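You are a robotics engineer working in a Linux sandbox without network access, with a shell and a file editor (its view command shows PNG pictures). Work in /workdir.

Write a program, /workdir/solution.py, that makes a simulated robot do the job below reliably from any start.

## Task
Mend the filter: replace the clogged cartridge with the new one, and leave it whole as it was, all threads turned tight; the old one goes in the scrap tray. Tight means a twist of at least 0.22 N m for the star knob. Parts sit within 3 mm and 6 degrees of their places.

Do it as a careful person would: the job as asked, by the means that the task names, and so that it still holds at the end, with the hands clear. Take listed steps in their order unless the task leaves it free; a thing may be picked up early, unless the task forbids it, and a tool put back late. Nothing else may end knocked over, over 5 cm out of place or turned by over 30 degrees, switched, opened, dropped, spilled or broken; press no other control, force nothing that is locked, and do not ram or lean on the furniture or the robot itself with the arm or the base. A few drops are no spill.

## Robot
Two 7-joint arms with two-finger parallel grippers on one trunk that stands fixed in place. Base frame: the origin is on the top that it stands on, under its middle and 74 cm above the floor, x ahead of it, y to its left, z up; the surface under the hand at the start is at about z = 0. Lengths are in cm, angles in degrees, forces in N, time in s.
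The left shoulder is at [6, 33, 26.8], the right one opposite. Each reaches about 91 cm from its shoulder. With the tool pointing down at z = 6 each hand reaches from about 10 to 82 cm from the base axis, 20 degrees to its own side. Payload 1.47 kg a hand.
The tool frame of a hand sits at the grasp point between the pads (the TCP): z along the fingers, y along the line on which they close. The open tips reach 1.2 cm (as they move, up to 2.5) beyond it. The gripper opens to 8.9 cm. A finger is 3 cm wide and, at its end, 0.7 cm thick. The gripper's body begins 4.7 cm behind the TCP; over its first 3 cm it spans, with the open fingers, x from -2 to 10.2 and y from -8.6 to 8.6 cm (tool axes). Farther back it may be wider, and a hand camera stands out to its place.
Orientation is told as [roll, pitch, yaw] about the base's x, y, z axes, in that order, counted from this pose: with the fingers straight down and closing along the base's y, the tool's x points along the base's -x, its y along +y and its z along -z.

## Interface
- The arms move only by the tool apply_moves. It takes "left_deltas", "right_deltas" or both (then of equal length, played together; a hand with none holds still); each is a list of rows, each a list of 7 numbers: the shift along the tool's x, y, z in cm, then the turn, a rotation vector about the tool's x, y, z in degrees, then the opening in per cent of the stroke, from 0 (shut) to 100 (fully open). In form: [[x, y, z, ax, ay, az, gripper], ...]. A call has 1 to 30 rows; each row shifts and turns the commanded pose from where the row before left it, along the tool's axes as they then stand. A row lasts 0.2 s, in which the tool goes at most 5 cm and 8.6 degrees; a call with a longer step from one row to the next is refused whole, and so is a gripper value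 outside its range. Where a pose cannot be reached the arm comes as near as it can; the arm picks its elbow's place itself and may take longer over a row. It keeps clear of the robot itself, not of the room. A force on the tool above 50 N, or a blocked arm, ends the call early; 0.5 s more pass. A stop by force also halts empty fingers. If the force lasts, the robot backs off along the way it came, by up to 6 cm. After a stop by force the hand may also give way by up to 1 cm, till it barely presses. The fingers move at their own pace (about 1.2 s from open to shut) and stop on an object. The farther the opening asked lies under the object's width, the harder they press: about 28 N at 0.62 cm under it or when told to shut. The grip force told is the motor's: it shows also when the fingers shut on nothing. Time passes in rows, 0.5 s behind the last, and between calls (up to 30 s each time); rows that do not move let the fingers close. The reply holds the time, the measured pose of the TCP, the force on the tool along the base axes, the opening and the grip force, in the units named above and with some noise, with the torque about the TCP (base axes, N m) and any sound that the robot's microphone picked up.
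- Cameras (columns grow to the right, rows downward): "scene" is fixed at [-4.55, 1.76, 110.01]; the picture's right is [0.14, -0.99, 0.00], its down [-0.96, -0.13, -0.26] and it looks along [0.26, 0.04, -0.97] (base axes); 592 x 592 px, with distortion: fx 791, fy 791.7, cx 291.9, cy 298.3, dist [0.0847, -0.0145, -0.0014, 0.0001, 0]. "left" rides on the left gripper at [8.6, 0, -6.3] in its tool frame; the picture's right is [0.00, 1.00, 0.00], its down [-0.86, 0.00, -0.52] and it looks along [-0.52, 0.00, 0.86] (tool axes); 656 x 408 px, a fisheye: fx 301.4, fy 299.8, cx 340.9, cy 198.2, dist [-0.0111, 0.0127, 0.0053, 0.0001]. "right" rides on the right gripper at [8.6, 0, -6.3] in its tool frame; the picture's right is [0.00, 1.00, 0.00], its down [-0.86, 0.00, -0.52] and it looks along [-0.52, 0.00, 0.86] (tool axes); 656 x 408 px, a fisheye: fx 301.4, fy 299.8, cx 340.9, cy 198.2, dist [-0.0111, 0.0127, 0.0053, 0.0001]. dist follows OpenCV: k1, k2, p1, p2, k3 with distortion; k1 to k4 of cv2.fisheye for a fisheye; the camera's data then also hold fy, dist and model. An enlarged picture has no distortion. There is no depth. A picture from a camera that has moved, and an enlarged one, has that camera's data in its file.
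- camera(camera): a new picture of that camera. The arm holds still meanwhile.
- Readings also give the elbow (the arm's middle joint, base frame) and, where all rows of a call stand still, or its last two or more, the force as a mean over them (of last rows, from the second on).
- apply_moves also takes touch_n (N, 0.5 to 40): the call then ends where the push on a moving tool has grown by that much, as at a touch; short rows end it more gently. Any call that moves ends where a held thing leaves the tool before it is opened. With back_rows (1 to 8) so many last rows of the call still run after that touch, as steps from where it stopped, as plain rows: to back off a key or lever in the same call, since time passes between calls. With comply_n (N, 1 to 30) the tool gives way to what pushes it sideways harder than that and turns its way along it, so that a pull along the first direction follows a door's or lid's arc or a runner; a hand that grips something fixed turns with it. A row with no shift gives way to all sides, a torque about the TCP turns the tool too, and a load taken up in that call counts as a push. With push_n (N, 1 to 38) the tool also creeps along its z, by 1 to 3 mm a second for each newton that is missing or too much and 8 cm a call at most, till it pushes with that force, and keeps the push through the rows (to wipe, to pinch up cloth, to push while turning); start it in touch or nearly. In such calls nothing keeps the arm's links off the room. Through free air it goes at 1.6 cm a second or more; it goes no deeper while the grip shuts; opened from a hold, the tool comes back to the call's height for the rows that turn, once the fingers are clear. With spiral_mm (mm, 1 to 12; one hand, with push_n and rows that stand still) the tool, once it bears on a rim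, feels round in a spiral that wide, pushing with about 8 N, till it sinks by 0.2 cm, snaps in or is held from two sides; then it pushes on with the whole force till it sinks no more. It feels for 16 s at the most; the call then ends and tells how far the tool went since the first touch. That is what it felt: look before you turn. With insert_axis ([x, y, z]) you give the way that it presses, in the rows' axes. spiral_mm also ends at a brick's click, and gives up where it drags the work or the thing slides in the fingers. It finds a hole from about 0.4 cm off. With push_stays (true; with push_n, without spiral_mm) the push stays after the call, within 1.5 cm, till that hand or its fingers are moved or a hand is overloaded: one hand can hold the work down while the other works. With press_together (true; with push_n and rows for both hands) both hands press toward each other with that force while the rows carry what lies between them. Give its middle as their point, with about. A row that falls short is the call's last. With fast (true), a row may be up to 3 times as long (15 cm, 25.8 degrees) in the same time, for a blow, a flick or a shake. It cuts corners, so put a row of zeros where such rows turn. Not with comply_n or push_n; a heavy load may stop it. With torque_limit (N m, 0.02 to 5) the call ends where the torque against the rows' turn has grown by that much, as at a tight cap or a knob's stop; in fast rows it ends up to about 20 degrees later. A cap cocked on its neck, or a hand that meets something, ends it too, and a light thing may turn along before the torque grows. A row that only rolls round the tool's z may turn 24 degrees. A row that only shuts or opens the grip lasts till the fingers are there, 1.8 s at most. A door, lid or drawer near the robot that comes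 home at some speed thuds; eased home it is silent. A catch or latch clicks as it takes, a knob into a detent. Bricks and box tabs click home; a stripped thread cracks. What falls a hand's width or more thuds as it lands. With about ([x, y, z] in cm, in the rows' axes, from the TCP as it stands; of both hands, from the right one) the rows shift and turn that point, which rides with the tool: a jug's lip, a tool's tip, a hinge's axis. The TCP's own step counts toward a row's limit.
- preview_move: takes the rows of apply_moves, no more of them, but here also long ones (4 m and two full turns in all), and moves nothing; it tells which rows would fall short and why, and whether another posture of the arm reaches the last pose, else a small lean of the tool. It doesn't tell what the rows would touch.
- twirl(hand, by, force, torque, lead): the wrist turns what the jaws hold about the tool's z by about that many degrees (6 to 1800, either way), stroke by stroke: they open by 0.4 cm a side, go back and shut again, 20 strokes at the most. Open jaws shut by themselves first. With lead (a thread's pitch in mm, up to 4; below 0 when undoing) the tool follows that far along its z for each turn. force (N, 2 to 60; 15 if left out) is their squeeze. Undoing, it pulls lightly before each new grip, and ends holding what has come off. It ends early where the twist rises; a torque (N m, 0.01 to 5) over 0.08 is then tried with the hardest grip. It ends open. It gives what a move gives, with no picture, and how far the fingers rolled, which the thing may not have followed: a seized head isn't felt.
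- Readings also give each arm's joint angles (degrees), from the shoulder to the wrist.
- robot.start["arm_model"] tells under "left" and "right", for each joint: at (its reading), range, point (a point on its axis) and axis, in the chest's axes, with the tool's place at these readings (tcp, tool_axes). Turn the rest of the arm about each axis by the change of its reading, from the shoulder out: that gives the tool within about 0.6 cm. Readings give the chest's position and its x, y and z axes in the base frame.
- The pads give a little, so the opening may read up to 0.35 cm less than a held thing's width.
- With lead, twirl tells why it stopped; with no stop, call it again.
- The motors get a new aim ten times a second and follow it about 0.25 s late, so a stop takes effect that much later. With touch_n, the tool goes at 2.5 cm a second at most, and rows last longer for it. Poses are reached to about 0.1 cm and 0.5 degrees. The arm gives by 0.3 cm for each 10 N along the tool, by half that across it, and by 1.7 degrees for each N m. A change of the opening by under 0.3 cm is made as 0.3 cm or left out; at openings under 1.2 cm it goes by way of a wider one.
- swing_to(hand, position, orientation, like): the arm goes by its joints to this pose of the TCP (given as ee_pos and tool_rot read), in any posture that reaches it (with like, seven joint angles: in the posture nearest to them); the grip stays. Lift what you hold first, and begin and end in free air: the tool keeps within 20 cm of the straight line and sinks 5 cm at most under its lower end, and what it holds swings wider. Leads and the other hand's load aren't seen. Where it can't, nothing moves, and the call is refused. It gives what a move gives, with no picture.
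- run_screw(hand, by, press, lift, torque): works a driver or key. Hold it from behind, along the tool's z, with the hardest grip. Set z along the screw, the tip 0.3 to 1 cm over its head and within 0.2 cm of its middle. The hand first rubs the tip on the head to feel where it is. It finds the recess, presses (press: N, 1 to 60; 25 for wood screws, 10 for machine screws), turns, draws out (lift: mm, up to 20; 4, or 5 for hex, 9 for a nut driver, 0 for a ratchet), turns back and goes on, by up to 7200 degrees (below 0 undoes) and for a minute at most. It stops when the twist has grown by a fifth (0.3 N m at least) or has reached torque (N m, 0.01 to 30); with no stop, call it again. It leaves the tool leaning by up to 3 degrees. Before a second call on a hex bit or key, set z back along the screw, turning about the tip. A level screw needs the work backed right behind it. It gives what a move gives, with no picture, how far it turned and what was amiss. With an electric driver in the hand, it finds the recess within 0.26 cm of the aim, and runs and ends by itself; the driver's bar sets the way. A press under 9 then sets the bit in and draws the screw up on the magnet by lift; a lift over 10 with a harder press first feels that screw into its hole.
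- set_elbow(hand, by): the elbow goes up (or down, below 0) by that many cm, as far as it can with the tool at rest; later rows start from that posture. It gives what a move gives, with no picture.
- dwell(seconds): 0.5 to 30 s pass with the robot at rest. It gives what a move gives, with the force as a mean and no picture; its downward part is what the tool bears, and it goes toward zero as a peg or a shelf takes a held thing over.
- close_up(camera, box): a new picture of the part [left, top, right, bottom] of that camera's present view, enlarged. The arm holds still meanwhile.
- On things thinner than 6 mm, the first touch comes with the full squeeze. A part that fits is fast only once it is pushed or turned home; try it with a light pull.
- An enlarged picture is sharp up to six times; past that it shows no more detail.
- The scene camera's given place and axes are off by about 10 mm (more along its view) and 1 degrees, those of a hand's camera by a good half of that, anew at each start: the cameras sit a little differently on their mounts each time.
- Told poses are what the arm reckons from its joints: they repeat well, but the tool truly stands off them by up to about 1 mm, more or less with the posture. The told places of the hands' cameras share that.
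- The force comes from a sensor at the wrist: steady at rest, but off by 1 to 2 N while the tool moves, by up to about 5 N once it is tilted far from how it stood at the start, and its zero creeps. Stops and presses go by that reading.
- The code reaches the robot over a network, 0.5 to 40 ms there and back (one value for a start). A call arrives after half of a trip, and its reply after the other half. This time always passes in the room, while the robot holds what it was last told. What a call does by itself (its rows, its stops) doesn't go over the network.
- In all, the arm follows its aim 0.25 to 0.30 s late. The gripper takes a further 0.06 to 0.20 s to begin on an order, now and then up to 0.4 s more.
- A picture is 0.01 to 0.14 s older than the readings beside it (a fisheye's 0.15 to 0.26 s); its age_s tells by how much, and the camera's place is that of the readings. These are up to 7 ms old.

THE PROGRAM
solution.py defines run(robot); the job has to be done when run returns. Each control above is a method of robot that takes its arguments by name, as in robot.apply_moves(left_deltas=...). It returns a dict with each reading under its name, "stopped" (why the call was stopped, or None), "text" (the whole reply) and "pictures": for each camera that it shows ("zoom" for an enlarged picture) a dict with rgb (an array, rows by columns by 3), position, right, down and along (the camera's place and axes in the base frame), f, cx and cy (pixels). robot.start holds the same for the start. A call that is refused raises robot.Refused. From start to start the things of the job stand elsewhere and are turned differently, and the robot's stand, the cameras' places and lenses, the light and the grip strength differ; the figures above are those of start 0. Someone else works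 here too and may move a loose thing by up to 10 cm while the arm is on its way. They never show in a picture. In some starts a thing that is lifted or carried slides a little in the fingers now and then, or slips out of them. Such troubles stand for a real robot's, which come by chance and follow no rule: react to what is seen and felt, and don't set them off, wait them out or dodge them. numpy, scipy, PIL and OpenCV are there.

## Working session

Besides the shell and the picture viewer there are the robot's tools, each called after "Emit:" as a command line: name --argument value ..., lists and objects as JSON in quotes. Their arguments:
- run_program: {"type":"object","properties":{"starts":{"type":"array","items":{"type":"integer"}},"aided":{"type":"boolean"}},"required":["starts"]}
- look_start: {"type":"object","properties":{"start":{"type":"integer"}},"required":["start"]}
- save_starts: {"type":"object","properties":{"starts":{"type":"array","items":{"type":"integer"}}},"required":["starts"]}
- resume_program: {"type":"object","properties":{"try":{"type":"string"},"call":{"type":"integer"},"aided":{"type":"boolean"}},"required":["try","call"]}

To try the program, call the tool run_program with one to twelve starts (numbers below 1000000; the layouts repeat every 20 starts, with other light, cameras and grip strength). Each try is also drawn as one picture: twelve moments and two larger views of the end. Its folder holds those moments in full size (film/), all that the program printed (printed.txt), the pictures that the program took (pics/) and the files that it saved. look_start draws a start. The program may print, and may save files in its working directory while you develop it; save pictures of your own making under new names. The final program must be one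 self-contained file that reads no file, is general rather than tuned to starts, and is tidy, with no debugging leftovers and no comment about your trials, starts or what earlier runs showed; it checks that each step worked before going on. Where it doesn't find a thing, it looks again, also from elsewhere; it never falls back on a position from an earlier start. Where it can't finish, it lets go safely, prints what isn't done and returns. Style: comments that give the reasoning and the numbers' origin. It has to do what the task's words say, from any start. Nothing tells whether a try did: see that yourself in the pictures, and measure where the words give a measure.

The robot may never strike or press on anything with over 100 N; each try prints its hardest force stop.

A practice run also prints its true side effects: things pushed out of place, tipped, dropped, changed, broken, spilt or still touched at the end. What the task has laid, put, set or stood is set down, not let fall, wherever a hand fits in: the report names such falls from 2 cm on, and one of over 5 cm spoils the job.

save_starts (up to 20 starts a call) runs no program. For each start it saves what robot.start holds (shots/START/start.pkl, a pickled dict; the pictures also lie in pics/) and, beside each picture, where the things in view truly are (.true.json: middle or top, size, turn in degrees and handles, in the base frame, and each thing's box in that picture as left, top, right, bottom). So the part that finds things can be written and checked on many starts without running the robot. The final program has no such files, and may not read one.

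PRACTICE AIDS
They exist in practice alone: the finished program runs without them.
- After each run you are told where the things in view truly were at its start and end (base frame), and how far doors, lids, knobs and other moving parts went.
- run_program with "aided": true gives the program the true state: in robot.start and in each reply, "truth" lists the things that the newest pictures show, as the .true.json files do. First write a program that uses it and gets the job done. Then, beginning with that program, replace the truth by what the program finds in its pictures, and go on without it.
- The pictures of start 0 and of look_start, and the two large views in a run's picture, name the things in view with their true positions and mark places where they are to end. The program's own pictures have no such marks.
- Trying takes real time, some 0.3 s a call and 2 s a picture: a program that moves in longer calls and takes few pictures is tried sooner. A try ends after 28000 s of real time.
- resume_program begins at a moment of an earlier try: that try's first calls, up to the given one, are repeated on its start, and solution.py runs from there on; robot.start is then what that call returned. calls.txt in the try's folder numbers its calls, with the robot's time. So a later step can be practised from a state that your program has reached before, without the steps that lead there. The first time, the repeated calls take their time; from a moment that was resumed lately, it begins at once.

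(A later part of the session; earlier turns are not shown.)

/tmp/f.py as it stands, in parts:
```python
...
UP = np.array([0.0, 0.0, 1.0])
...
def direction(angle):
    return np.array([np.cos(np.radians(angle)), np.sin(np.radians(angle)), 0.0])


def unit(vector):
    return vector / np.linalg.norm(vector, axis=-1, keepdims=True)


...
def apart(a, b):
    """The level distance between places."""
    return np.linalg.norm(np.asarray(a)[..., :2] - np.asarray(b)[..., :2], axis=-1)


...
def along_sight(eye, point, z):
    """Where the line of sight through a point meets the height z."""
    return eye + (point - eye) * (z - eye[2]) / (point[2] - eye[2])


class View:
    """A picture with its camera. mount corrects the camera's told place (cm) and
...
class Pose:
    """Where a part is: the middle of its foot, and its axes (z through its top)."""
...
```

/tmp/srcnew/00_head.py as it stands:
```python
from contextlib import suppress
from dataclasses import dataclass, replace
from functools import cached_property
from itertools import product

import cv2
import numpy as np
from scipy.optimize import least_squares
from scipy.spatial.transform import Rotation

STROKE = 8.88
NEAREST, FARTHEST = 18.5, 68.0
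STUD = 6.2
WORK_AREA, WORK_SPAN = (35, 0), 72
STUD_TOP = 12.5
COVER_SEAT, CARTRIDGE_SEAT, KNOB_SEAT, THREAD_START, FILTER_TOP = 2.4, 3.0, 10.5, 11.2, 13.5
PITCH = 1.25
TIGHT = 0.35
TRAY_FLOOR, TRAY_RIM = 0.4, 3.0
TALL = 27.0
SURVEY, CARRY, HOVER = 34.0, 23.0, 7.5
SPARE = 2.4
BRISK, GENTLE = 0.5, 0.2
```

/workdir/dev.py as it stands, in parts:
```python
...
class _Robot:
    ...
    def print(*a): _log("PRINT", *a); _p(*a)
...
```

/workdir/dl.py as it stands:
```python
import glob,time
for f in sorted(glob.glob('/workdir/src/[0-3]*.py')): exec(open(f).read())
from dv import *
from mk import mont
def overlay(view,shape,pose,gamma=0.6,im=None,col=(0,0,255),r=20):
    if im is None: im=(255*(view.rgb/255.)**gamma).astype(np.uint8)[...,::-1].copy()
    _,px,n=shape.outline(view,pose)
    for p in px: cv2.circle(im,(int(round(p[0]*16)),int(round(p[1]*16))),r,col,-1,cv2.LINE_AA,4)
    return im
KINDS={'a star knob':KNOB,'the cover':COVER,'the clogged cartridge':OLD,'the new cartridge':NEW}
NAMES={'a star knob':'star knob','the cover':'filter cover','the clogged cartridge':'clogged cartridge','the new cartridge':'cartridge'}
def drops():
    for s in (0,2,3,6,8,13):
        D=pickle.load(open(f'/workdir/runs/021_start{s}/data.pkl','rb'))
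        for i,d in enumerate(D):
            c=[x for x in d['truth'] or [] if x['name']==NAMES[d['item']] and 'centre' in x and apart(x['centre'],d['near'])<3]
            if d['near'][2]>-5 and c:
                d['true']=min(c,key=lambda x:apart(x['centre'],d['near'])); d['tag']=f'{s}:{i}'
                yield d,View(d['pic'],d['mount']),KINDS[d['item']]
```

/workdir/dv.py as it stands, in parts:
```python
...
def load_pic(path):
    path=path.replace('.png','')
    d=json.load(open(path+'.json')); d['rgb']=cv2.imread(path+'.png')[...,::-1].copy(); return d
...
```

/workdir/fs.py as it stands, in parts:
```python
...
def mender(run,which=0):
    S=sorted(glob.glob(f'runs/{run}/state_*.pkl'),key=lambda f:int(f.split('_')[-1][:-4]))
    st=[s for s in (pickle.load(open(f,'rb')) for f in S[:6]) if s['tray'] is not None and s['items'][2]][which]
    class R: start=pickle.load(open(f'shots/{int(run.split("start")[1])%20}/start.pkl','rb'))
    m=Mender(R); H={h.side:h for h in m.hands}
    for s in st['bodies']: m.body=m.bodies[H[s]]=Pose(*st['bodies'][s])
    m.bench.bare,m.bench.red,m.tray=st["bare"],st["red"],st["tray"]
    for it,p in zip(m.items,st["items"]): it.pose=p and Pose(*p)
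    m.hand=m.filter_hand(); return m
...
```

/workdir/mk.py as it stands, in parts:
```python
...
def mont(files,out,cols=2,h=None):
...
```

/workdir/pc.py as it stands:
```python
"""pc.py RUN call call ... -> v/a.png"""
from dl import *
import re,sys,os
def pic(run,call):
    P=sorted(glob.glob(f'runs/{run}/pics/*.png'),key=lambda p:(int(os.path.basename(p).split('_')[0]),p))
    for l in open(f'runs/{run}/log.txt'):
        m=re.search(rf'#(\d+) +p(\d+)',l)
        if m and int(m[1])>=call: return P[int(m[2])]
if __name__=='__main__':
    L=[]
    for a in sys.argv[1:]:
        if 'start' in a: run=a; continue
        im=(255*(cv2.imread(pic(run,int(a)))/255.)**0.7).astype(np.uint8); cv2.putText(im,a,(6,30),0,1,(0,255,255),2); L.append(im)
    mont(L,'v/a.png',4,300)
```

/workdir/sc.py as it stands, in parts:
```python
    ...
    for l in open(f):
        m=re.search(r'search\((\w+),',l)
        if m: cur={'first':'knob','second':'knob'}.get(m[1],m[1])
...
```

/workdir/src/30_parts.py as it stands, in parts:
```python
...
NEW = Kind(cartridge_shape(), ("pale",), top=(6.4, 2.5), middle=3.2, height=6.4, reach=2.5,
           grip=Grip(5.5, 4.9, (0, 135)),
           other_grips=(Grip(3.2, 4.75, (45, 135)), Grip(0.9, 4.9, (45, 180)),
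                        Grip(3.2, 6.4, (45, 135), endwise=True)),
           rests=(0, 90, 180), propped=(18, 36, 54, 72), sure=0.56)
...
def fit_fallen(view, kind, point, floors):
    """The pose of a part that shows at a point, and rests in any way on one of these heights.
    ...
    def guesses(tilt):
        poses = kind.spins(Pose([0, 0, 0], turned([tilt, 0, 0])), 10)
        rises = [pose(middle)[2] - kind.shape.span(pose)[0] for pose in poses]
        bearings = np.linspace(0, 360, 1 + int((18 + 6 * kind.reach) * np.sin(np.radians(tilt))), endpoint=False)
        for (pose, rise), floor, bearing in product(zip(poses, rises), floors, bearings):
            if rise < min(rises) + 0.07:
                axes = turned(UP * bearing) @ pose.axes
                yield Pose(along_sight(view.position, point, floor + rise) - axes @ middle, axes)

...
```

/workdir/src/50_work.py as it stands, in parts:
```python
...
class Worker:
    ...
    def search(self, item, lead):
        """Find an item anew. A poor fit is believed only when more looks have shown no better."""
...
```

Emit:
resume_program --try "045_start128" --call 179 --aided true

```text
start 128: the program ran to its end; ended at 1184 s after 252 calls; force stops 0; side effects: none; picture: runs/048_start128/film.png
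truly, at the start (base frame, cm): cartridge middle [29.8, 33.4, 3.2], turned -90.0 degrees; filter cover middle [24.0, 7.0, 7.7], turned -90.0 degrees; star knob middle [24.0, 13.2, 12.0], turned -90.0 degrees; star knob middle [24.0, 0.8, 12.0], turned -90.0 degrees; clogged cartridge middle [24.0, 7.0, 6.2], turned -90.0 degrees; scrap tray top [24.7, -20.9, 0.4], turned -121.0 degrees; leaflet middle [59.4, -3.3, 13.3], turned -91.0 degrees; scrap tray middle [24.7, -20.9, 1.5], turned -121.0 degrees
truly, at the end (base frame, cm): cartridge middle [29.8, 33.4, 3.2], turned -90.0 degrees; filter cover middle [24.0, 7.0, 7.7], turned -90.0 degrees; star knob middle [38.1, -6.1, 1.5], turned 131.0 degrees; star knob middle [38.4, 6.5, 1.5], turned 126.0 degrees; clogged cartridge middle [24.0, 7.0, 6.2], turned -90.0 degrees; scrap tray top [24.7, -20.9, 0.4], turned -121.0 degrees; white strainer block middle [20.5, -85.5, 0.7], turned -90.0 degrees
```

```bash
cd /workdir; ./tl 048_start128 100 900 70 'elbow| fl |pick\(| fh |let_go|lower|set_down\(|TRUE (cartri|clogge|leafle|scrap|filter)' | cut -c1-130
```

```text
#187 ff[49.4, 15.6, 3.0] (P[48.01, 15.68, 3.18] tilt 137.2 spin 3, 0.81) TRUE star k off [0.13, 0.13, -0.12] tilt 135
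#187 cg (left h0.6 turn 0 lean 0) 
#192 fd(11.27, 0.50) -> False [48.45, 15.67, 11.23] gap 3.28
#197 fd(4.08, 0.20) -> False [48.36, 15.61, 4.01] gap 3.28
#206 close False 
#206 cg (left h0.6 turn 0 lean 0) 
#211 fd(11.58, 0.50) -> False [48.3, 15.6, 11.52] gap 3.2
#219 fd(4.09, 0.20) -> False [48.22, 15.54, 4.05] gap 3.28
#226 close False 
#226 cg (right h0.6 turn 0 lean -15) 
#226 park(left)
#228 swing([14.28, 63.91, 38.0], tool(-105)) [14.25, 63.91, 37.97] gap 4.64
#235 fd(11.89, 0.50) -> False [48.24, 15.56, 11.9] gap 3.24
#237 search(second, [49.12, 15.62, 1.99])
#237 park(right)
#239 swing([14.28, -63.91, 38.0], tool(105)) [14.22, -63.94, 38.02] gap 3.24
#245 ff[48.6, 15.6, 3.0] (P[48.25, 15.63, 2.96] tilt 178.9 spin -44, 0.84) TRUE star k off [0.02, 0.14, -0.04] tilt 180
#245 cg (left h0.6 turn 300 lean -40) 
#245 nudge(second)
#251 fd(10.93, 0.50) -> False [46.61, 12.37, 10.87] gap 0.0
#253 fd(3.43, 0.20) -> False [46.73, 12.38, 3.44] gap 0.0
#259 search(second, [48.22, 15.64, 1.37])
#265 ff[48.2, 20.8, 3.0] (P[47.99, 21.05, 2.97] tilt 179.0 spin 12, 0.83) TRUE star k off [0.08, 0.17, -0.03] tilt 180
#265 cg (left h0.6 turn 260 lean -40) 
#270 fd(11.77, 0.50) -> False [47.97, 21.11, 11.6] gap 3.28
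#276 fd(4.31, 0.20) -> False [47.96, 20.94, 4.22] gap 3.28
#283 close True 
#283 set_aside()
#285 check_load() -> True held P[0.8, 0.03, 1.16] tilt 44.9 spin -0 lean 135.1 gap 1.87
#285 free ([39.0, 22.0, 0.0] yaw 102 tilt 90) 
#294 check_load() -> True held P[0.79, -0.04, 1.14] tilt 44.7 spin 0 lean 135.3 gap 1.84
#297 fd(5.03, 0.50) -> False [38.39, 24.78, 4.95] gap 1.84
#299 check_load() -> True held P[0.77, -0.03, 1.18] tilt 45.1 spin -0 lean 134.9 gap 1.84
#301 fd(1.45, 0.20) -> True [38.39, 24.87, 2.92] gap 1.84
#303 check_load() -> True held P[0.74, -0.05, 1.28] tilt 45.6 spin -0 lean 134.4 gap 1.84
#310 set_down -> True 
#310 set_aside -> False 
#310 cg (left h2.8 turn 180 lean 0) 
#315 fd(10.12, 0.50) -> False [39.16, 20.73, 10.06] gap 4.82
#322 fd(2.59, 0.20) -> False [39.2, 20.8, 2.56] gap 4.82
#328 close False 
#328 cg (left h1.5 turn 270 lean 0) 
#334 fd(10.09, 0.50) -> False [38.99, 22.08, 10.16] gap 5.4
#336 search(second, [39.0, 21.55, 1.7])
#342 ff[44.6, 31.2, 3.0] (P[45.92, 30.66, 2.36] tilt 82.6 spin 162, 0.69) TRUE star k off [0.0, -0.07, 0.85] tilt 90
#352 ff[44.2, 31.2, 3.0] (P[45.83, 30.79, 1.77] tilt 89.1 spin 161, 0.78) TRUE star k off [-0.09, 0.07, 0.09] tilt 90
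#352 cg (left h2.8 turn 0 lean 0) 
#356 fd(10.13, 0.50) -> False [43.13, 31.7, 10.06] gap 4.79
#364 fd(2.42, 0.20) -> False [43.34, 31.77, 2.35] gap 4.79
#371 close True 
#371 set_aside()
#373 check_load() -> True held P[2.81, -0.02, 0.8] tilt 88.1 spin 180 lean -91.9 gap 3.35
#373 free ([39.0, 22.0, 0.0] yaw 22 tilt 65) 
#375 STOP apply_moves stopped in row 28 (left hand): the held thing left the tool; the commanded pose is now the measured one
#375 SOUND heard: thud
#375 !! set_aside Slipped 
#377 search(second, [39.97, 22.89, 26.96])
#385 ff[46.2, 17.2, 3.0] (P[47.56, 17.16, 0.93] tilt 64.8 spin 179, 0.79) TRUE star k off [0.1, 0.08, 0.07] tilt 65
#385 cg (right h2.8 turn 180 lean -28) 
#385 park(left)
#386 swing([14.28, 63.91, 38.0], tool(-105)) [14.24, 63.92, 38.05] gap 5.8
#393 fd(10.56, 0.50) -> False [44.88, 17.19, 10.55] gap 4.82
#400 fd(3.03, 0.20) -> False [44.53, 17.14, 3.22] gap 4.82
#404 close True 
#404 set_aside()
#406 check_load() -> True held P[-1.51, 0.1, 3.3] tilt 142.4 spin 0 lean 37.6 gap 3.35
#406 free ([38.0, -6.0, 0.0] yaw -100 tilt 0) 
#413 check_load() -> True held P[-1.5, -0.07, 3.35] tilt 142.4 spin -0 lean 37.6 gap 3.35
#416 fd(6.57, 0.50) -> False [37.95, -6.85, 6.62] gap 3.35
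#418 check_load() -> True held P[-1.48, -0.06, 3.36] tilt 142.5 spin -0 lean 37.5 gap 3.35
```

```bash
cd /workdir; ./lg 047_start129 400 | grep -E "search\(|nudge\(|close_on|choose_grasp|END" | cut -c1-110 | sed 's/choose_grasp(.*) ->/cg/'| head -30; ./lg 047_start129 400 | grep "fit_fallen" | grep -E ", 0\.(5[6-9]|[6-9])[0-9]*\)" | sed 's/.*fit_fallen.*) -> //' | cut -c1-60 | sort | awk '{print}' | head -50; ./lg 044_start119 400 | awk -F'#' '$2+0>866' | grep "fit_fallen" | grep -E ", 0\.(5[8-9]|[6-9])[0-9]*\)" | sed 's/.*fit_fallen.*) -> //' | cut -c1-60 | sort | head -20
```

```text
1156.0 #481 p4  search(new, [23.54, 51.72, 35.76])
1471.0 #650 p69  cg G(right h0.9 turn 180 lean 0) 
1486.0 #656 p70  search(new, [29.06, 5.58, 5.87])
1575.7 #695 p85  cg G(left h5.5 turn 60
1588.3 #701 p86  search(new, [28.06, 6.99, 6.61])
1665.5 #737 p101  choose_grasp(new, [28.93, 7.11, 0.0], (G(right h0.9 turn 180 lean 0), G(left h5.5 turn 60 le
1685.0 #745 p102  search(new, [27.84, 6.77, 6.43])
1729.8 #768 p112  cg G(left h0.9 turn 100 lean -40) 
1749.0 #775 p113  search(new, [29.53, 7.88, 6.67])
1769.1 #787 p118  cg G(left h5.5 turn 
1780.2 #793 p119  search(new, [29.55, 6.55, 6.52])
1798.6 #805 p124  choose_grasp(new, [28.93, 7.11, 0.0], (G(left h0.9 turn 100 lean -40), G(left h5.5 turn 120 
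1828.5 #815 p125  search(new, [30.08, 5.85, 6.54])
2000.0 #896 p157  choose_grasp(new, [28.93, 7.11, 0.0], (G(left h0.9 turn 100 lean -40), G(left h5.5 turn 120 
2000.0 #896 p157  nudge(new)
2035.7 #909 p157  search(new, [28.26, 6.48, 6.75])
2087.7 #935 p167  cg G(left h0.9 turn 80 lean -28) 
2107.3 #942 p168  search(new, [29.24, 7.63, 6.69])
2202.5 #990 p188  cg G(right h0.9 turn 
2233.6 #1001 p189  search(new, [30.27, 7.27, 5.83])
2319.5 #1039 p204  cg G(left h5.5 turn 180 lean 0) 
2336.9 #1046 p205  search(new, [28.12, 6.67, 6.67])
2638.1 #1180 p261  cg G(left h0.9 turn 0
2654.1 #1186 p262  search(new, [30.07, 6.93, 5.77])
2975.9 #1332 p322  choose_grasp(new, [28.93, 7.11, 0.0], (G(left h5.5 turn 180 lean 0), G(left h0.9 turn 0 lea
2999.7 #1344 p324  close_on(new, G(left h5.5 turn 140 lean 0)) -> False 
2999.7 #1344 p324  choose_grasp(new, [28.93, 7.11, 0.0], (G(left h5.5 turn 180 lean 0), G(left h0.9 turn 0 lea
3027.1 #1356 p325  search(new, [30.92, 7.55, 6.82])
3103.7 #1388 p337  choose_grasp(new, [28.93, 7.11, 0.0], (G(left h5.5 turn 180 lean 0), G(left h0.9 turn 0 lea
3103.7 #1388 p337  nudge(new)
(P[28.34, 7.03, 1.94] tilt 13.1 spin 178, 0.82) TRUE star k 
(P[28.35, 6.71, 1.66] tilt 15.8 spin 152, 0.87) TRUE star k 
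(P[28.35, 6.72, 1.77] tilt 15.0 spin 128, 0.82) TRUE star k 
(P[28.37, 6.71, 1.75] tilt 15.9 spin 144, 0.84) TRUE star k 
(P[28.39, 6.75, 1.93] tilt 14.9 spin 125, 0.83) TRUE star k 
(P[28.39, 7.45, 3.97] tilt 25.2 spin -36, 0.99) TRUE star k 
(P[28.4, 6.76, 3.27] tilt 10.0 spin -78, 0.81) TRUE star k o
(P[28.48, 7.19, 2.54] tilt 24.5 spin 51, 0.70) TRUE star k o
(P[28.54, 7.38, 3.06] tilt 15.0 spin -2, 0.81) TRUE star k o
(P[28.56, 6.58, 3.43] tilt 8.5 spin -66, 0.89) TRUE star k o
(P[28.57, 7.5, 3.35] tilt 12.1 spin -75, 0.85) TRUE star k o
(P[28.58, 6.58, 3.51] tilt 8.5 spin -77, 0.89) TRUE star k o
(P[28.58, 6.96, 2.66] tilt 26.0 spin 56, 0.69) TRUE star k o
(P[28.59, 7.46, 2.94] tilt 15.6 spin 137, 0.83) TRUE star k 
(P[28.65, 7.46, 3.53] tilt 0.6 spin 9, 0.98) TRUE star k off
(P[28.71, 7.47, 3.52] tilt 14.6 spin -43, 0.88) TRUE star k 
(P[28.76, 6.45, 2.91] tilt 15.4 spin 63, 0.88) TRUE star k o
(P[28.76, 6.81, 2.69] tilt 26.5 spin 60, 0.74) TRUE star k o
(P[28.8, 6.54, 3.6] tilt 15.2 spin 62, 0.85) TRUE star k off
(P[28.81, 7.51, 3.42] tilt 15.6 spin -59, 0.85) TRUE star k 
(P[28.83, 7.15, 3.46] tilt 17.0 spin -12, 0.92) TRUE star k 
(P[28.94, 6.79, 3.62] tilt 16.2 spin 174, 0.92) TRUE star k 
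(P[28.96, 6.43, 3.64] tilt 12.6 spin -61, 0.85) TRUE star k 
(P[28.98, 6.66, 2.77] tilt 20.6 spin 14, 0.81) TRUE star k o
(P[28.99, 7.37, 2.76] tilt 20.3 spin -9, 0.81) TRUE star k o
(P[29.04, 7.45, 3.55] tilt 15.5 spin -63, 0.87) TRUE star k 
(P[29.12, 7.58, 2.17] tilt 17.8 spin 62, 0.81) TRUE star k o
(P[29.18, 6.39, 2.94] tilt 11.0 spin 60, 0.85) TRUE star k o
(P[29.25, 6.65, 1.18] tilt 5.2 spin 6, 0.81) TRUE star k off
(P[29.27, 6.66, 1.55] tilt 7.2 spin -6, 0.80) TRUE star k of
(P[29.29, 6.72, 1.11] tilt 5.5 spin 10, 0.83) TRUE star k of
(P[29.3, 6.79, 0.99] tilt 6.6 spin -4, 0.81) TRUE star k off
(P[29.32, 6.76, 1.54] tilt 11.5 spin 142, 0.87) TRUE star k 
(P[29.34, 6.73, 3.62] tilt 9.8 spin -7, 0.99) TRUE star k of
(P[29.36, 7.52, 2.77] tilt 17.1 spin 139, 0.80) TRUE star k 
(P[29.39, 6.77, 3.62] tilt 9.9 spin -6, 0.98) TRUE star k of
(P[29.43, 6.64, 2.73] tilt 16.6 spin 141, 0.85) TRUE star k 
(P[29.49, 6.87, 2.98] tilt 25.3 spin -109, 0.65) TRUE star k
(P[29.54, 7.14, 2.04] tilt 23.6 spin -109, 0.69) TRUE star k
(P[29.58, 6.17, 7.31] tilt 174.1 spin -10, 0.82) TRUE star k
(P[29.62, 7.21, 3.55] tilt 12.1 spin 117, 0.86) TRUE star k 
(P[29.72, 5.9, 8.25] tilt 167.4 spin 3, 0.82) TRUE star k of
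(P[29.77, 6.26, 7.52] tilt 174.5 spin -4, 0.81) TRUE star k 
(P[29.96, 6.02, 3.35] tilt 3.6 spin 79, 0.98) TRUE star k of
(P[30.22, 5.29, 1.0] tilt 1.6 spin 23, 0.61) TRUE star k off
(P[30.36, 5.24, 7.37] tilt 178.9 spin -2, 0.64) TRUE star k 
(P[27.19, -22.02, 2.26] tilt 90.2 spin -31, 0.68) TRUE clogg
(P[28.07, -25.15, 2.62] tilt 83.3 spin 34, 0.64) TRUE clogge
(P[29.1, -22.48, 2.57] tilt 178.6 spin -3, 0.60) TRUE scrap 
(P[30.4, -20.13, 3.59] tilt 90.3 spin -73, 0.69) TRUE clogge
(P[31.29, -24.08, 2.03] tilt 90.0 spin 121, 0.60) TRUE scrap
```

```bash
cd /workdir; cat > tc2.py <<'E'
from pc import *
import json
R=[]
for f in sorted(glob.glob('runs/03[4-9]*/log.txt')+glob.glob('runs/04*/log.txt')):
    run=f.split('/')[1]; P=sorted(glob.glob(f'runs/{run}/pics/*.png'),key=lambda p:(int(os.path.basename(p).split('_')[0]),p))
    S=sorted(glob.glob(f'runs/{run}/state_*.pkl'))
    if not S: continue
    st=pickle.load(open(S[-1],'rb')); body=list(st['bodies'].values())[0][0]; who=None; resumed=run[:3] in('037','038','039','043','046','047','048')
    for l in open(f):
        m=re.search(r'search\((\w+),',l)
        if m: who=m[1]
        m=re.search(r'#(\d+) +p(\d+) .*fit_fallen\((\[[^]]*\]), \((.*?)\)\) -> \(P(\[.*?\]) tilt ([\d.]+) spin (-?\d+), ([\d.]+)\) TRUE (.*) off (\[.*?\]) tilt (\d+)',l)
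        if m and who=='new' and float(m[8])>0.56:
            i=int(m[2])-(3 if resumed else 0)
            d=json.load(open(P[i].replace('.png','.json'))); foot=np.array(eval(m[5])); tilt=float(m[6]); spin=float(m[7])
            ax=direction(spin)*np.sin(np.radians(tilt))*(20<tilt<160)+UP*np.cos(np.radians(tilt)); ax=unit(ax); mid=foot+3.2*ax
            ang=np.degrees(np.arccos(abs(unit(np.array(d['position'])-mid)@ax)))
            ok=m[9]=='cartri' and np.linalg.norm(eval(m[10])[:2])<1.3
            R.append((ok,round(float(apart(mid,body)),1),round(ang),float(m[8]),round(tilt),round(foot[2],1),run[:3]+run[9:],int(m[1])))
for ok in (True,False):
    for near in (True,False):
        L=sorted([r for r in R if r[0]==ok and (r[1]<4)==near],key=lambda r:r[2]); print(ok,'near' if near else 'far',len(L),' '.join(f'{r[2]}:{r[3]}' for r in L))
print([r for r in R if not r[0] and r[2]>18 and r[3]>0.63])
E
python tc2.py
```

```text
True near 13 5:0.75 12:0.7 14:0.68 15:0.63 15:0.73 16:0.58 16:0.83 17:0.74 17:0.7 18:0.73 19:0.73 22:0.66 42:0.57
True far 36 4:0.97 5:0.95 7:0.94 13:0.94 15:0.95 16:0.9 20:0.93 23:0.91 28:0.91 37:0.89 39:0.91 39:0.68 43:0.68 49:0.72 49:0.61 54:0.63 57:0.7 58:0.68 59:0.68 61:0.65 63:0.57 66:0.73 66:0.74 67:0.7 67:0.7 71:0.73 71:0.72 73:0.72 76:0.75 76:0.75 79:0.65 80:0.74 84:0.77 86:0.78 86:0.78 87:0.77
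False near 50 3:0.81 4:0.69 4:0.74 4:0.98 5:0.65 5:0.81 5:0.69 6:0.7 6:0.98 6:0.99 10:0.99 11:0.82 11:0.89 12:0.82 12:0.81 12:0.82 12:0.81 12:0.83 12:0.89 13:0.91 13:0.86 13:0.98 13:0.85 13:0.85 14:0.58 14:0.82 14:0.92 14:0.87 14:0.92 14:0.87 14:0.81 14:0.83 14:0.87 14:0.84 15:0.8 15:0.88 15:0.81 15:0.81 15:0.85 15:0.85 15:0.85 16:0.88 16:0.85 16:0.83 17:0.83 20:0.8 20:0.81 23:0.63 26:0.64 26:0.61
False far 8 84:0.59 85:0.6 85:0.59 85:0.6 85:0.59 86:0.58 86:0.59 86:0.6
[(False, 2.2, 26, 0.64, 179, np.float64(7.4), '047129', 866), (False, 0.6, 20, 0.8, 17, np.float64(2.8), '047129', 990), (False, 0.6, 20, 0.81, 18, np.float64(2.2), '047129', 1446)]
```

```bash
cd /workdir; cat > tc3.py <<'E'
from pc import *
from multiprocessing import Pool
C=[]
for f in sorted(glob.glob('runs/03[4-9]*/log.txt')+glob.glob('runs/04*/log.txt')):
    run=f.split('/')[1]; P=sorted(glob.glob(f'runs/{run}/pics/*.png'),key=lambda p:(int(os.path.basename(p).split('_')[0]),p))
    S=sorted(glob.glob(f'runs/{run}/state_*.pkl'))
    if not S: continue
    st=pickle.load(open(S[-1],'rb')); body=list(st['bodies'].values())[0][0]; who=None; resumed=run[:3] in('037','038','039','043','046','047','048')
    for l in open(f):
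        m=re.search(r'search\((\w+),',l)
        if m: who=m[1]
        m=re.search(r'#(\d+) +p(\d+) .*fit_fallen\((\[[^]]*\]), \((.*?)\)\) -> \(P(\[.*?\]) tilt ([\d.]+) spin (-?\d+), ([\d.]+)\) TRUE (.*) off (\[.*?\]) tilt (\d+)',l)
        if m and who=='new' and float(m[8])>0.56 and apart(eval(m[5]),body)<4:
            i=int(m[2])-(3 if resumed else 0); side=[q for q in P[:i] if q.endswith(('left.png','right.png'))][-1].split('_')[-1][:-4]
            C.append((m[9]=='cartri' and np.linalg.norm(eval(m[10])[:2])<1.3,run,int(m[1]),P[i],st['mount'][side],eval(m[3]),eval('['+m[4]+']')))
C=[c for c in C if c[0]]+[c for c in C if not c[0]][::3]
def go(c):
    ok,run,call,path,mount,pt,fl=c; v=View(load_pic(path),mount); p,s=fit_fallen(v,NEW,np.array(pt),fl); return ok,run,call,path,mount,p.foot,p.axes,s
if __name__=='__main__':
    with Pool(2) as p: R=p.map(go,C,1)
    pickle.dump(R,open('tc3.pkl','wb')); L=[]
    for ok,run,call,path,mount,f,a,s in R[:4]+R[-8:]:
        v=View(load_pic(path),mount); L.append(overlay(v,NEW.shape,Pose(f,a),gamma=1,r=25))
    mont(L,'v/a.png',6,250)
E
time python tc3.py
```

```text
real	1m3.380s
user	2m2.607s
sys	0m0.396s
```

View /workdir/v/a.png

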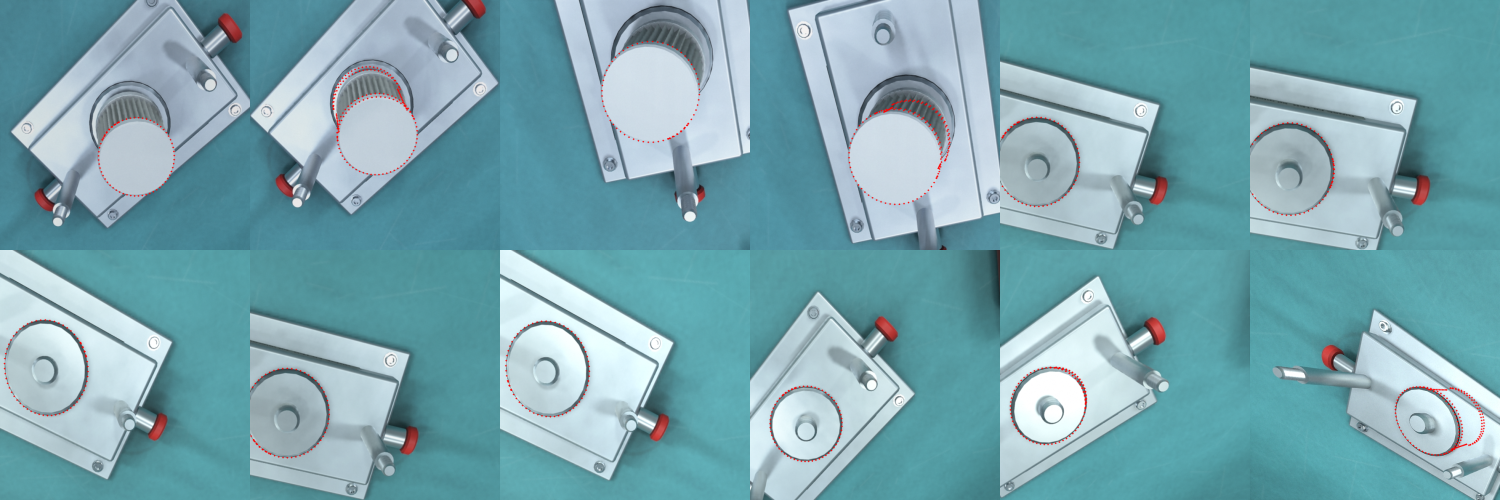

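```bash
cd /workdir; cat > tc4.py <<'E'
from pc import *
for ok,run,call,path,mount,f,a,s in pickle.load(open('tc3.pkl','rb')):
    st=pickle.load(open(sorted(glob.glob(f'runs/{run}/state_*.pkl'))[-1],'rb')); body=list(st['bodies'].values())[0][0]
    v=View(load_pic(path),mount); p=Pose(f,a); e=p(np.outer([0,1],UP*6.4)); e=e[np.linalg.norm(e-v.position,axis=1).argmin()]
    print('T' if ok else 'F',f'{apart(along_sight(v.position,e,3.0),body):.2f}/{s:.2f}',end='  ')
E
python tc4.py
```

```text
T 2.51/0.74  T 2.39/0.69  T 1.97/0.67  T 2.06/0.57  T 1.06/0.59  T 3.88/0.65  T 2.96/0.66  T 0.85/0.76  T 7.64/0.56  T 1.45/0.87  T 0.35/0.63  T 3.85/0.68  T 3.44/0.73  F 0.15/0.90  F 2.93/0.63  F 4.28/0.32  F 0.12/0.91  F 0.15/0.85  F 0.15/0.92  F 0.01/0.82  F 2.29/0.00  F 0.18/0.86  F 0.18/0.85  F 0.10/0.92  F 0.14/0.87  F 0.02/0.98  F 0.13/0.94  F 0.07/0.98  F 0.10/0.91  F 0.21/0.81  F 0.04/0.61  
```

```bash
cd /workdir && cat src/00_head.py src/10_view.py src/20_shape.py
```

```text
"""Mend the filter: both star knobs and the cover off, the clogged cartridge into the scrap tray,
the new one onto its seat, the cover and the knobs on again, and the knobs tight.

Each part is measured with a hand's camera, by laying its edges on those of an enlarged picture:
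before it is gripped, while it is held and after it is let go. So a part that was moved, has slid
in the fingers or has fallen is noticed, looked for, stood upright and taken anew.

Lengths are in cm and angles in degrees, in the base frame. The sizes of the parts and of the
filter are as measured on them; where they stand is found in the pictures.
"""
import re
from contextlib import suppress
from dataclasses import dataclass, field, replace
from functools import cache, cached_property
from itertools import product

import cv2
import numpy as np
from scipy.optimize import least_squares
from scipy.spatial.distance import cdist
from scipy.spatial.transform import Rotation

# The robot
STROKE = 8.88                       # the gripper's full opening
TIP, FINGER = 2.5, 1.5              # how far the shut tips reach past the TCP; half their width
NEAREST, FARTHEST = 18.5, 68.0      # the ring round a shoulder that fingers reach pointing down
WORK_AREA, WORK_SPAN = (35, 0), 72  # the middle and half width of a square round both rings
# Leaning back farther, the camera comes down to the bench with the tips; leaning forward
# farther, the wrist no longer passes over the filter. Between them they stand a lying part up.
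LEAST_LEAN, MOST_LEAN = -40, 45

# The filter: how far its studs stand from its axis, and heights over the bench
STUD, STUD_TOP, FILTER_TOP = 6.2, 12.5, 13.5
COVER_SEAT, CARTRIDGE_SEAT, KNOB_SEAT = 2.4, 3.0, 10.5
BLOCK = np.array([7.5, 4.0, COVER_SEAT])  # half the length and width of its body, and its top
THREAD_START = 11.2                 # where a knob's foot comes to rest before it is turned
PITCH = 1.25                        # of the studs' M8 thread, in mm
# Twists in N m: a good margin over the 0.22 asked for, yet under the 0.5 where the pads slip
SNUG, TIGHT = 0.35, 0.45

# The other things on the bench
TRAY_FLOOR, TRAY_RIM = 0.4, 3.0
TALL = 27.0                         # the leaflet on its easel

# Moving about
SURVEY = 34.0                       # the TCP's height for a wide view
CARRY = 23.0                        # its least in travel: the gripper's body clears the leaflet
HOVER = 7.5                         # over a grip: the tips clear the part, the camera sees it all
SPARE = 2.4                         # how much wider than a part the fingers open round it
NUDGE = 6.0                         # how far a part is pushed that lies too near something
BRISK, GENTLE = 0.5, 0.2            # cm a row going down: through free air, and onto a seat


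# --------------------------------------------------------------------------
# Poses and pictures
# --------------------------------------------------------------------------

UP = np.array([0.0, 0.0, 1.0])
FINGERS_DOWN = np.diag([-1.0, 1.0, -1.0])  # the tool's axes at roll, pitch, yaw = 0


class Trouble(Exception):
    """A step failed in a way that trying again will not put right."""


class Blocked(Trouble):
    """An arm did not get to a pose."""


class Slipped(Exception):
    """What the hand held has left it."""


def wrap(angle, period=360.0):
    return (angle + period / 2) % period - period / 2


def heading(vector):
    return np.degrees(np.arctan2(vector[1], vector[0]))


def direction(angle):
    return np.array([np.cos(np.radians(angle)), np.sin(np.radians(angle)), 0.0])


def unit(vector):
    return vector / np.linalg.norm(vector, axis=-1, keepdims=True)


def at_height(point, z):
    return np.array([point[0], point[1], z], float)


def apart(a, b):
    """The level distance between places."""
    return np.linalg.norm(np.asarray(a)[..., :2] - np.asarray(b)[..., :2], axis=-1)


def turned(rotation_vector):
    return Rotation.from_rotvec(rotation_vector, degrees=True).as_matrix()


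def turn_of(matrix):
    return Rotation.from_matrix(matrix).as_rotvec(degrees=True)


def tool_down(yaw, lean=0.0):
    """Fingers down, the camera on the side away from yaw; lean raises the camera."""
    return turned(UP * yaw) @ FINGERS_DOWN @ turned([0, lean, 0])


def yaw_of(tool):
    """The yaw of a tool, from its closing line, which stays level when it leans."""
    return wrap(heading(tool[:, 1]) - 90)


def lean_of(tool):
    return np.degrees(np.arctan2(tool[2, 0], -tool[2, 2]))


def along_sight(eye, point, z):
    """Where the line of sight through a point meets the height z."""
    return eye + (point - eye) * (z - eye[2]) / (point[2] - eye[2])


class View:
    """A picture with its camera. mount corrects the camera's told place (cm) and
    turn (degrees), both in the camera's own axes."""

    def __init__(self, picture, mount=np.zeros(6)):
        told = np.array([picture["right"], picture["down"], picture["along"]], float)
        self.picture = picture
        self.fingers = None  # the TCP, the tool's axes and the opening, where they hide a load
        self.rgb = picture["rgb"]
        self.position = np.array(picture["position"]) + mount[:3] @ told
        self.axes = turned(mount[3:]) @ told

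    def project(self, points):
        """Base-frame points (..., 3) to pixels (..., 2); far outside if behind."""
        lens = self.picture
        x, y, z = np.moveaxis((points - self.position) @ self.axes.T, -1, 0)
        if lens.get("model") == "fisheye":
            r = np.hypot(x, y) + 1e-9
            angle = np.arctan2(r, z)
            scale = angle * np.polyval([*lens["dist"][::-1], 1], angle ** 2) / r
            hidden = angle > 1.05  # the fisheye's image circle ends near 62 degrees
        else:
            scale = 1 / np.maximum(z, 1e-3)
            r2 = (x * x + y * y) * scale ** 2
            hidden = r2 > 9
            if "dist" in lens:
                hidden = r2 > 1  # beyond the picture, where the polynomial folds back
                scale = scale * (1 + lens["dist"][0] * r2 + lens["dist"][1] * r2 ** 2)
        pixels = np.stack([lens["cx"] + lens["f"] * x * scale,
                           lens["cy"] + lens.get("fy", lens["f"]) * y * scale], -1)
        return np.where(hidden[..., None], -1e4, pixels)

    def shows(self, pixels, margin=2):
        rows, columns = self.rgb.shape[:2]
        return ((pixels >= margin) & (pixels <= np.array([columns, rows]) - 1 - margin)).all(-1)

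    def is_behind_fingers(self, points):
        """Each line of sight is tried at some depths within the fingers' width. A finger is
        0.7 cm thick at its tip, and thickens by a quarter of the way toward its knuckle."""
        if self.fingers is None:
            return np.zeros(len(points), bool)
        position, tool, gap = self.fingers
        eye, sights = (self.position - position) @ tool, (points - self.position) @ tool
        shares = (np.linspace(-FINGER, FINGER, 5)[:, None] - eye[0]) / sights[:, 0]
        _, y, z = np.moveaxis(eye + shares[..., None] * sights, -1, 0)
        depth = np.abs(y) - gap / 2
        return ((np.abs(shares - 0.5) < 0.5) & (z < TIP) & (depth > 0) & (depth < 0.7 + (TIP - z) / 4)).any(0)

    def from_above(self, image, plan, z):
        """The image as it would look from straight above if all of it lay at height z."""
        return sample(image, self.project(plan.points(z)))

    @cached_property
    def colours(self):
        """Masks by hue and saturation. Whatever the light, the bench top stays near hue
        190 and saturation 0.5, the cover near hue 222 and the tray near hue 0."""
        smooth = cv2.GaussianBlur(self.rgb, (0, 0), 0.8).astype(np.float32) / 255
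        hue, saturation, value = cv2.split(cv2.cvtColor(smooth, cv2.COLOR_RGB2HSV))
        bench = (hue > 165) & (hue < 206) & (saturation > 0.32) & (value > 0.12)
        level = np.median(value[bench]) if bench.any() else 0.5
        masks = {
            "bench": bench & (value > 0.4 * level),
            "blue": (hue > 210) & (hue < 245) & (saturation > 0.45) & (value > 0.3 * level),
            "red": (np.abs(wrap(hue)) < 12) & (saturation > 0.35) & (value > 0.3 * level),
            "tan": (hue > 13) & (hue < 65) & (saturation > 0.12) & (value > 0.15 * level),
            "pale": (saturation < 0.27) & (value > 0.85 * level),
            "dark": (saturation < 0.33) & (value < 0.85 * level) | (value < 0.4 * level),
        }
        return {name: mask.astype(np.float32) for name, mask in masks.items()}

    def mask(self, colours):
        return np.max([self.colours[name] for name in colours], axis=0)


def sample(image, pixels):
    """The image at a 2-D array of pixels, interpolated; 0 outside."""
    pixels = pixels.astype(np.float32)
    return cv2.remap(image, pixels[..., 0], pixels[..., 1], cv2.INTER_LINEAR)


class Plan:
    """A square of the bench as a grid: x runs along the columns, y along the rows."""

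    def __init__(self, centre, half, cell):
        self.cell = cell
        self.corner = np.array(centre[:2], float) - half
        steps = np.arange(round(2 * half / cell) + 1)
        self.places = self.place(np.dstack(np.meshgrid(steps, steps)))

    def points(self, z):
        return np.dstack([self.places, np.full(self.places.shape[:2], z)])

    def place(self, cells):
        return self.corner + np.asarray(cells) * self.cell

    def cells(self, places):
        return (np.asarray(places)[..., :2] - self.corner) / self.cell


# --------------------------------------------------------------------------
# Measuring a part: its edges are laid on those in a picture
# --------------------------------------------------------------------------

class Pose:
    """Where a part is: the middle of its foot, and its axes (z through its top)."""

    def __init__(self, foot, axes=np.eye(3)):
        self.foot, self.axes = np.array(foot, float), axes

    def __call__(self, points):
        return self.foot + np.asarray(points) @ self.axes.T

    @property
    def tilt(self):
        return np.degrees(np.arccos(np.clip(self.axes[2, 2], -1, 1)))

    @property
    def spin(self):
        return heading(self.axes[:, 0])

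    def upright(self, z):
        """Stood straight, with its foot at the height z."""
        return Pose(at_height(self.foot, z), turned(UP * self.spin))

    def shifted(self, shift):
        return Pose(self.foot + shift, self.axes)

    def turned_about(self, pivot, rotation):
        """Turned about a point of its own."""
        axes = rotation @ self.axes
        return Pose(self(pivot) - axes @ pivot, axes)

    def spun(self, angle):
        return Pose(self.foot, self.axes @ turned(UP * angle))

    def seen_from(self, position, axes):
        return Pose((self.foot - position) @ axes, axes.T @ self.axes)

    def carried_by(self, position, axes):
        return Pose(position + axes @ self.foot, axes @ self.axes)


def ring(radius, count, x=0.0, lobe=0.0):
    """A circle, or with lobe a star of six lobes."""
    angles = np.linspace(0, 2 * np.pi, count, endpoint=False)
    radii = radius + lobe * np.cos(6 * angles)
    return np.c_[x + radii * np.cos(angles), radii * np.sin(angles), np.zeros(count)]


def oblong(half_length, half_width):
    along, across = np.linspace(-half_length, half_length, 50), np.linspace(-half_width, half_width, 10)
    half = np.r_[np.c_[along, np.full(50, -half_width)], np.c_[np.full(8, half_length), across[1:-1]]]
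    return np.c_[np.r_[half, -half], np.zeros(2 * len(half))]


def edge(outline, z, *faces):
    """Edge points along a closed, anticlockwise outline at a height, as rows of point,
    tangent and the normals of the one or two faces that meet there."""
    points = outline + UP * z
    tangents = unit(np.roll(points, -1, 0) - np.roll(points, 1, 0))
    upward = np.broadcast_to(UP, points.shape)
    normals = {"outside": np.cross(tangents, UP), "above": upward, "below": -upward}
    return np.stack([points, tangents, normals[faces[0]], normals[faces[-1]]], 1)


def wall(outline, low, high, count):
    """The like for the upright lines between the facets of a wall."""
    facets = np.cross(unit(np.roll(outline, -1, 0) - outline), UP)
    upward = np.broadcast_to(UP, outline.shape)
    return np.concatenate([np.stack([outline + UP * z, upward, facets, np.roll(facets, 1, 0)], 1)
                           for z in np.linspace(low, high, count)])


class Shape:
    """A part's creases, which show if either of their faces does; its contours, which show
    only against the background; the discs (height, radius, which of its colours) that hide what
    is behind them; and the turn about its axis after which it looks the same (0 if it is round)."""

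    def __init__(self, creases, contours, discs, period=0):
        self.edges, self.discs, self.period = np.concatenate(creases + contours), np.array(discs), period
        self.is_crease = np.arange(len(self.edges)) < sum(map(len, creases))
        self.inside = np.concatenate([ring(0.7 * radius, 12) + UP * z for z, radius, _ in discs])

    def crossings(self, points, sights):
        """For each point and disc, the share of the way to the eye at which the disc is in
        the line of sight, or -1."""
        shares = (self.discs[:, 0] - points[:, 2:]) / (sights[:, 2:] + 1e-9)
        through = apart(points[:, None] + shares[..., None] * sights[:, None], [0, 0]) < self.discs[:, 1]
        return np.where(through & (shares < 1), shares, -1)

    def tones(self, view, pose):
        """Which of its colours shows in front of each of its inside points."""
        sights = (view.position - pose.foot) @ pose.axes - self.inside
        return self.discs[self.crossings(self.inside, sights).argmax(1), 2].astype(int)

    def span(self, pose):
        """The heights of its lowest and highest point."""
        heights = pose(self.edges[:, 0])[:, 2]
        return heights.min(), heights.max()

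    def outline(self, view, pose):
        """The edge points that show at a pose, with their pixels and normals in the picture."""
        points, tangents, face, other_face = np.moveaxis(self.edges, 1, 0)
        sight = (view.position - pose.foot) @ pose.axes - points
        one, other = (sight * face).sum(1) > 0, (sight * other_face).sum(1) > 0
        seen = np.where(self.is_crease, one | other, one ^ other) & (self.crossings(points, sight) < 1e-3).all(1)
        points, tangents = points[seen], tangents[seen]
        pixels = view.project(pose(points))
        along = view.project(pose(points + 0.01 * tangents)) - pixels + 1e-9
        inside = view.shows(pixels) & ~view.is_behind_fingers(pose(points))
        return points[inside], pixels[inside], unit(along[inside, ::-1] * [1, -1])


class EdgeFit:
    """Finds the pose at which a shape's edges lie on those of a picture. The part turns
    about its point pivot, and is about as far off as the place near."""

    def __init__(self, view, kind, pivot, near):
        self.view, self.kind, self.shape, self.pivot = view, kind, kind.shape, pivot
        ends = view.project(near + np.outer([0, 0.1], view.axes[0]))
        self.scale = 10 * np.linalg.norm(ends[1] - ends[0])  # pixels to the cm at the part
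        self.coarse, self.fine = self.slopes(0.07), self.slopes(0.02)

    def slopes(self, blur):
        """How the three colours change per cm across and down the blurred picture. The
        logarithm makes an edge on the black knob count like one on the white cap."""
        smooth = cv2.GaussianBlur(np.log(self.view.rgb.astype(np.float32) + 25), (0, 0),
                                  max(0.8, blur * self.scale))
        return [cv2.Sobel(smooth, cv2.CV_32F, *order, scale=self.scale / 8) for order in ((1, 0), (0, 1))]

    @staticmethod
    def strength(slopes, pixels, normals):
        across, down = (sample(slope, pixels) for slope in slopes)
        return np.linalg.norm(across * normals[..., :1] + down * normals[..., 1:], axis=-1)

    def fill(self, pose, shifts=np.zeros((1, 3))):
        """For each shift of a pose, the share of the part that shows in the right colour."""
        points, tones = pose(self.shape.inside), self.shape.tones(self.view, pose)
        seen, pixels = ~self.view.is_behind_fingers(points), self.view.project(points + shifts[:, None])
        return sum(sample(self.view.colours[name], pixels) @ (seen & (tones == tone))
                   for tone, name in enumerate(self.kind.colours)) / max(seen.sum(), 1)

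    def slide(self, pose, shifts):
        """The best of these shifts of a pose, with its rough merit."""
        points, _, normals = self.shape.outline(self.view, pose)
        if len(points) < 20:
            return -np.inf, pose
        pixels = self.view.project(pose(points[::2]) + shifts[:, None])
        merits = (np.tanh(self.strength(self.coarse, pixels, normals[::2]) / 1.5) - 0.5).sum(1)
        merits += 40 * self.fill(pose, shifts)
        return merits.max(), pose.shifted(shifts[merits.argmax()])

    def refine(self, guess, leeway, frame):
        """Draw each edge point to the nearest strong edge, in an ever narrower band. The part
        may shift and turn by about leeway along the axes of frame (0 holds it), and spin.
        Gives the pose, the share of its edges that the picture bears out, and how many there are."""
        leeway = np.r_[leeway, self.shape.period]
        step, free = np.zeros(7), np.flatnonzero(leeway)

        def pose_at(values):
            step[free] = values
            return (guess.spun(step[6]).turned_about(self.pivot, turned(frame @ step[3:6]))
                    .shifted(frame @ step[:3]))

        def gaps(values):
            return ((self.view.project(pose_at(values)(points)) - found) * normals).sum(1) / self.scale

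        values = step[free]
        for band in (0.25, 0.15, 0.1, 0.06, 0.06):
            points, pixels, normals = self.shape.outline(self.view, pose_at(values))
            if len(points) < 20:
                return guess, 0, 1000
            offsets = np.linspace(-band, band, 41)
            lines = pixels[:, None] + self.scale * offsets[:, None] * normals[:, None]
            strength = self.strength(self.fine, lines, normals[:, None])
            peaks = np.arange(len(points)), (strength * np.exp(-(offsets / band) ** 2)).argmax(1)
            found, weight = lines[peaks], np.tanh(strength[peaks] / 2.5)
            # Edges are good to about 0.2 mm; those farther off belong to something else.
            values = least_squares(lambda v: np.r_[gaps(v) * weight / 0.02, v / leeway[free]],
                                   values, loss="soft_l1", x_scale=leeway[free], max_nfev=8).x
        # Points that pile up, as on a circle seen edge-on, count as one.
        counts = 1 / np.exp(-(cdist(pixels, pixels) / self.scale * 40 / self.kind.height) ** 2).sum(1)
        support = np.average(weight * np.exp(-(gaps(values) / 0.04) ** 2), weights=counts)
        return pose_at(values), support, counts.sum()

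    def best(self, groups, shifts, leeway, frame=np.eye(3), steadiness=0):
        """The pose that explains most of the picture, and the share of its edges borne out;
        none counts where the part's colour is lacking. Guesses come in groups, and the most
        promising of each are followed up, as is the very first just as it is. Each of the
        first 5 degrees by which a pose tilts away from that one costs it steadiness points,
        and so does sinking into the bench."""
        kind, starts = self.kind, [groups[0][0]]
        for guesses in groups:
            tries = sorted((self.slide(guess, shifts) for guess in guesses), key=lambda one: -one[0])
            starts += [pose for _, pose in tries[:max(3, 10 // len(groups))]]

        def merit(fit):
            pose, support, count = fit
            tilt = np.degrees(np.linalg.norm(pose.axes[:, 2] - starts[0].axes[:, 2]))
            return ((support - 0.9 * kind.sure) * count + (15 + 100 * kind.least_fill) * self.fill(pose)[0]
                    - steadiness * min(tilt, 5) - 20 * max(0, -0.6 - self.shape.span(pose)[0]))

        pose, support, _ = max((self.refine(pose, leeway, frame) for pose in starts), key=merit)
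        return pose, support * (self.fill(pose)[0] >= kind.least_fill)


def spread(reach, step):
    """Steps to both sides, the smallest first."""
    count = int(np.ceil(reach / step))
    return np.array(sorted(np.arange(-count, count + 1) * step, key=abs))


def grid(first, second, axes=np.eye(3)[:2]):
    return np.array(list(product(first, second))) @ axes
```

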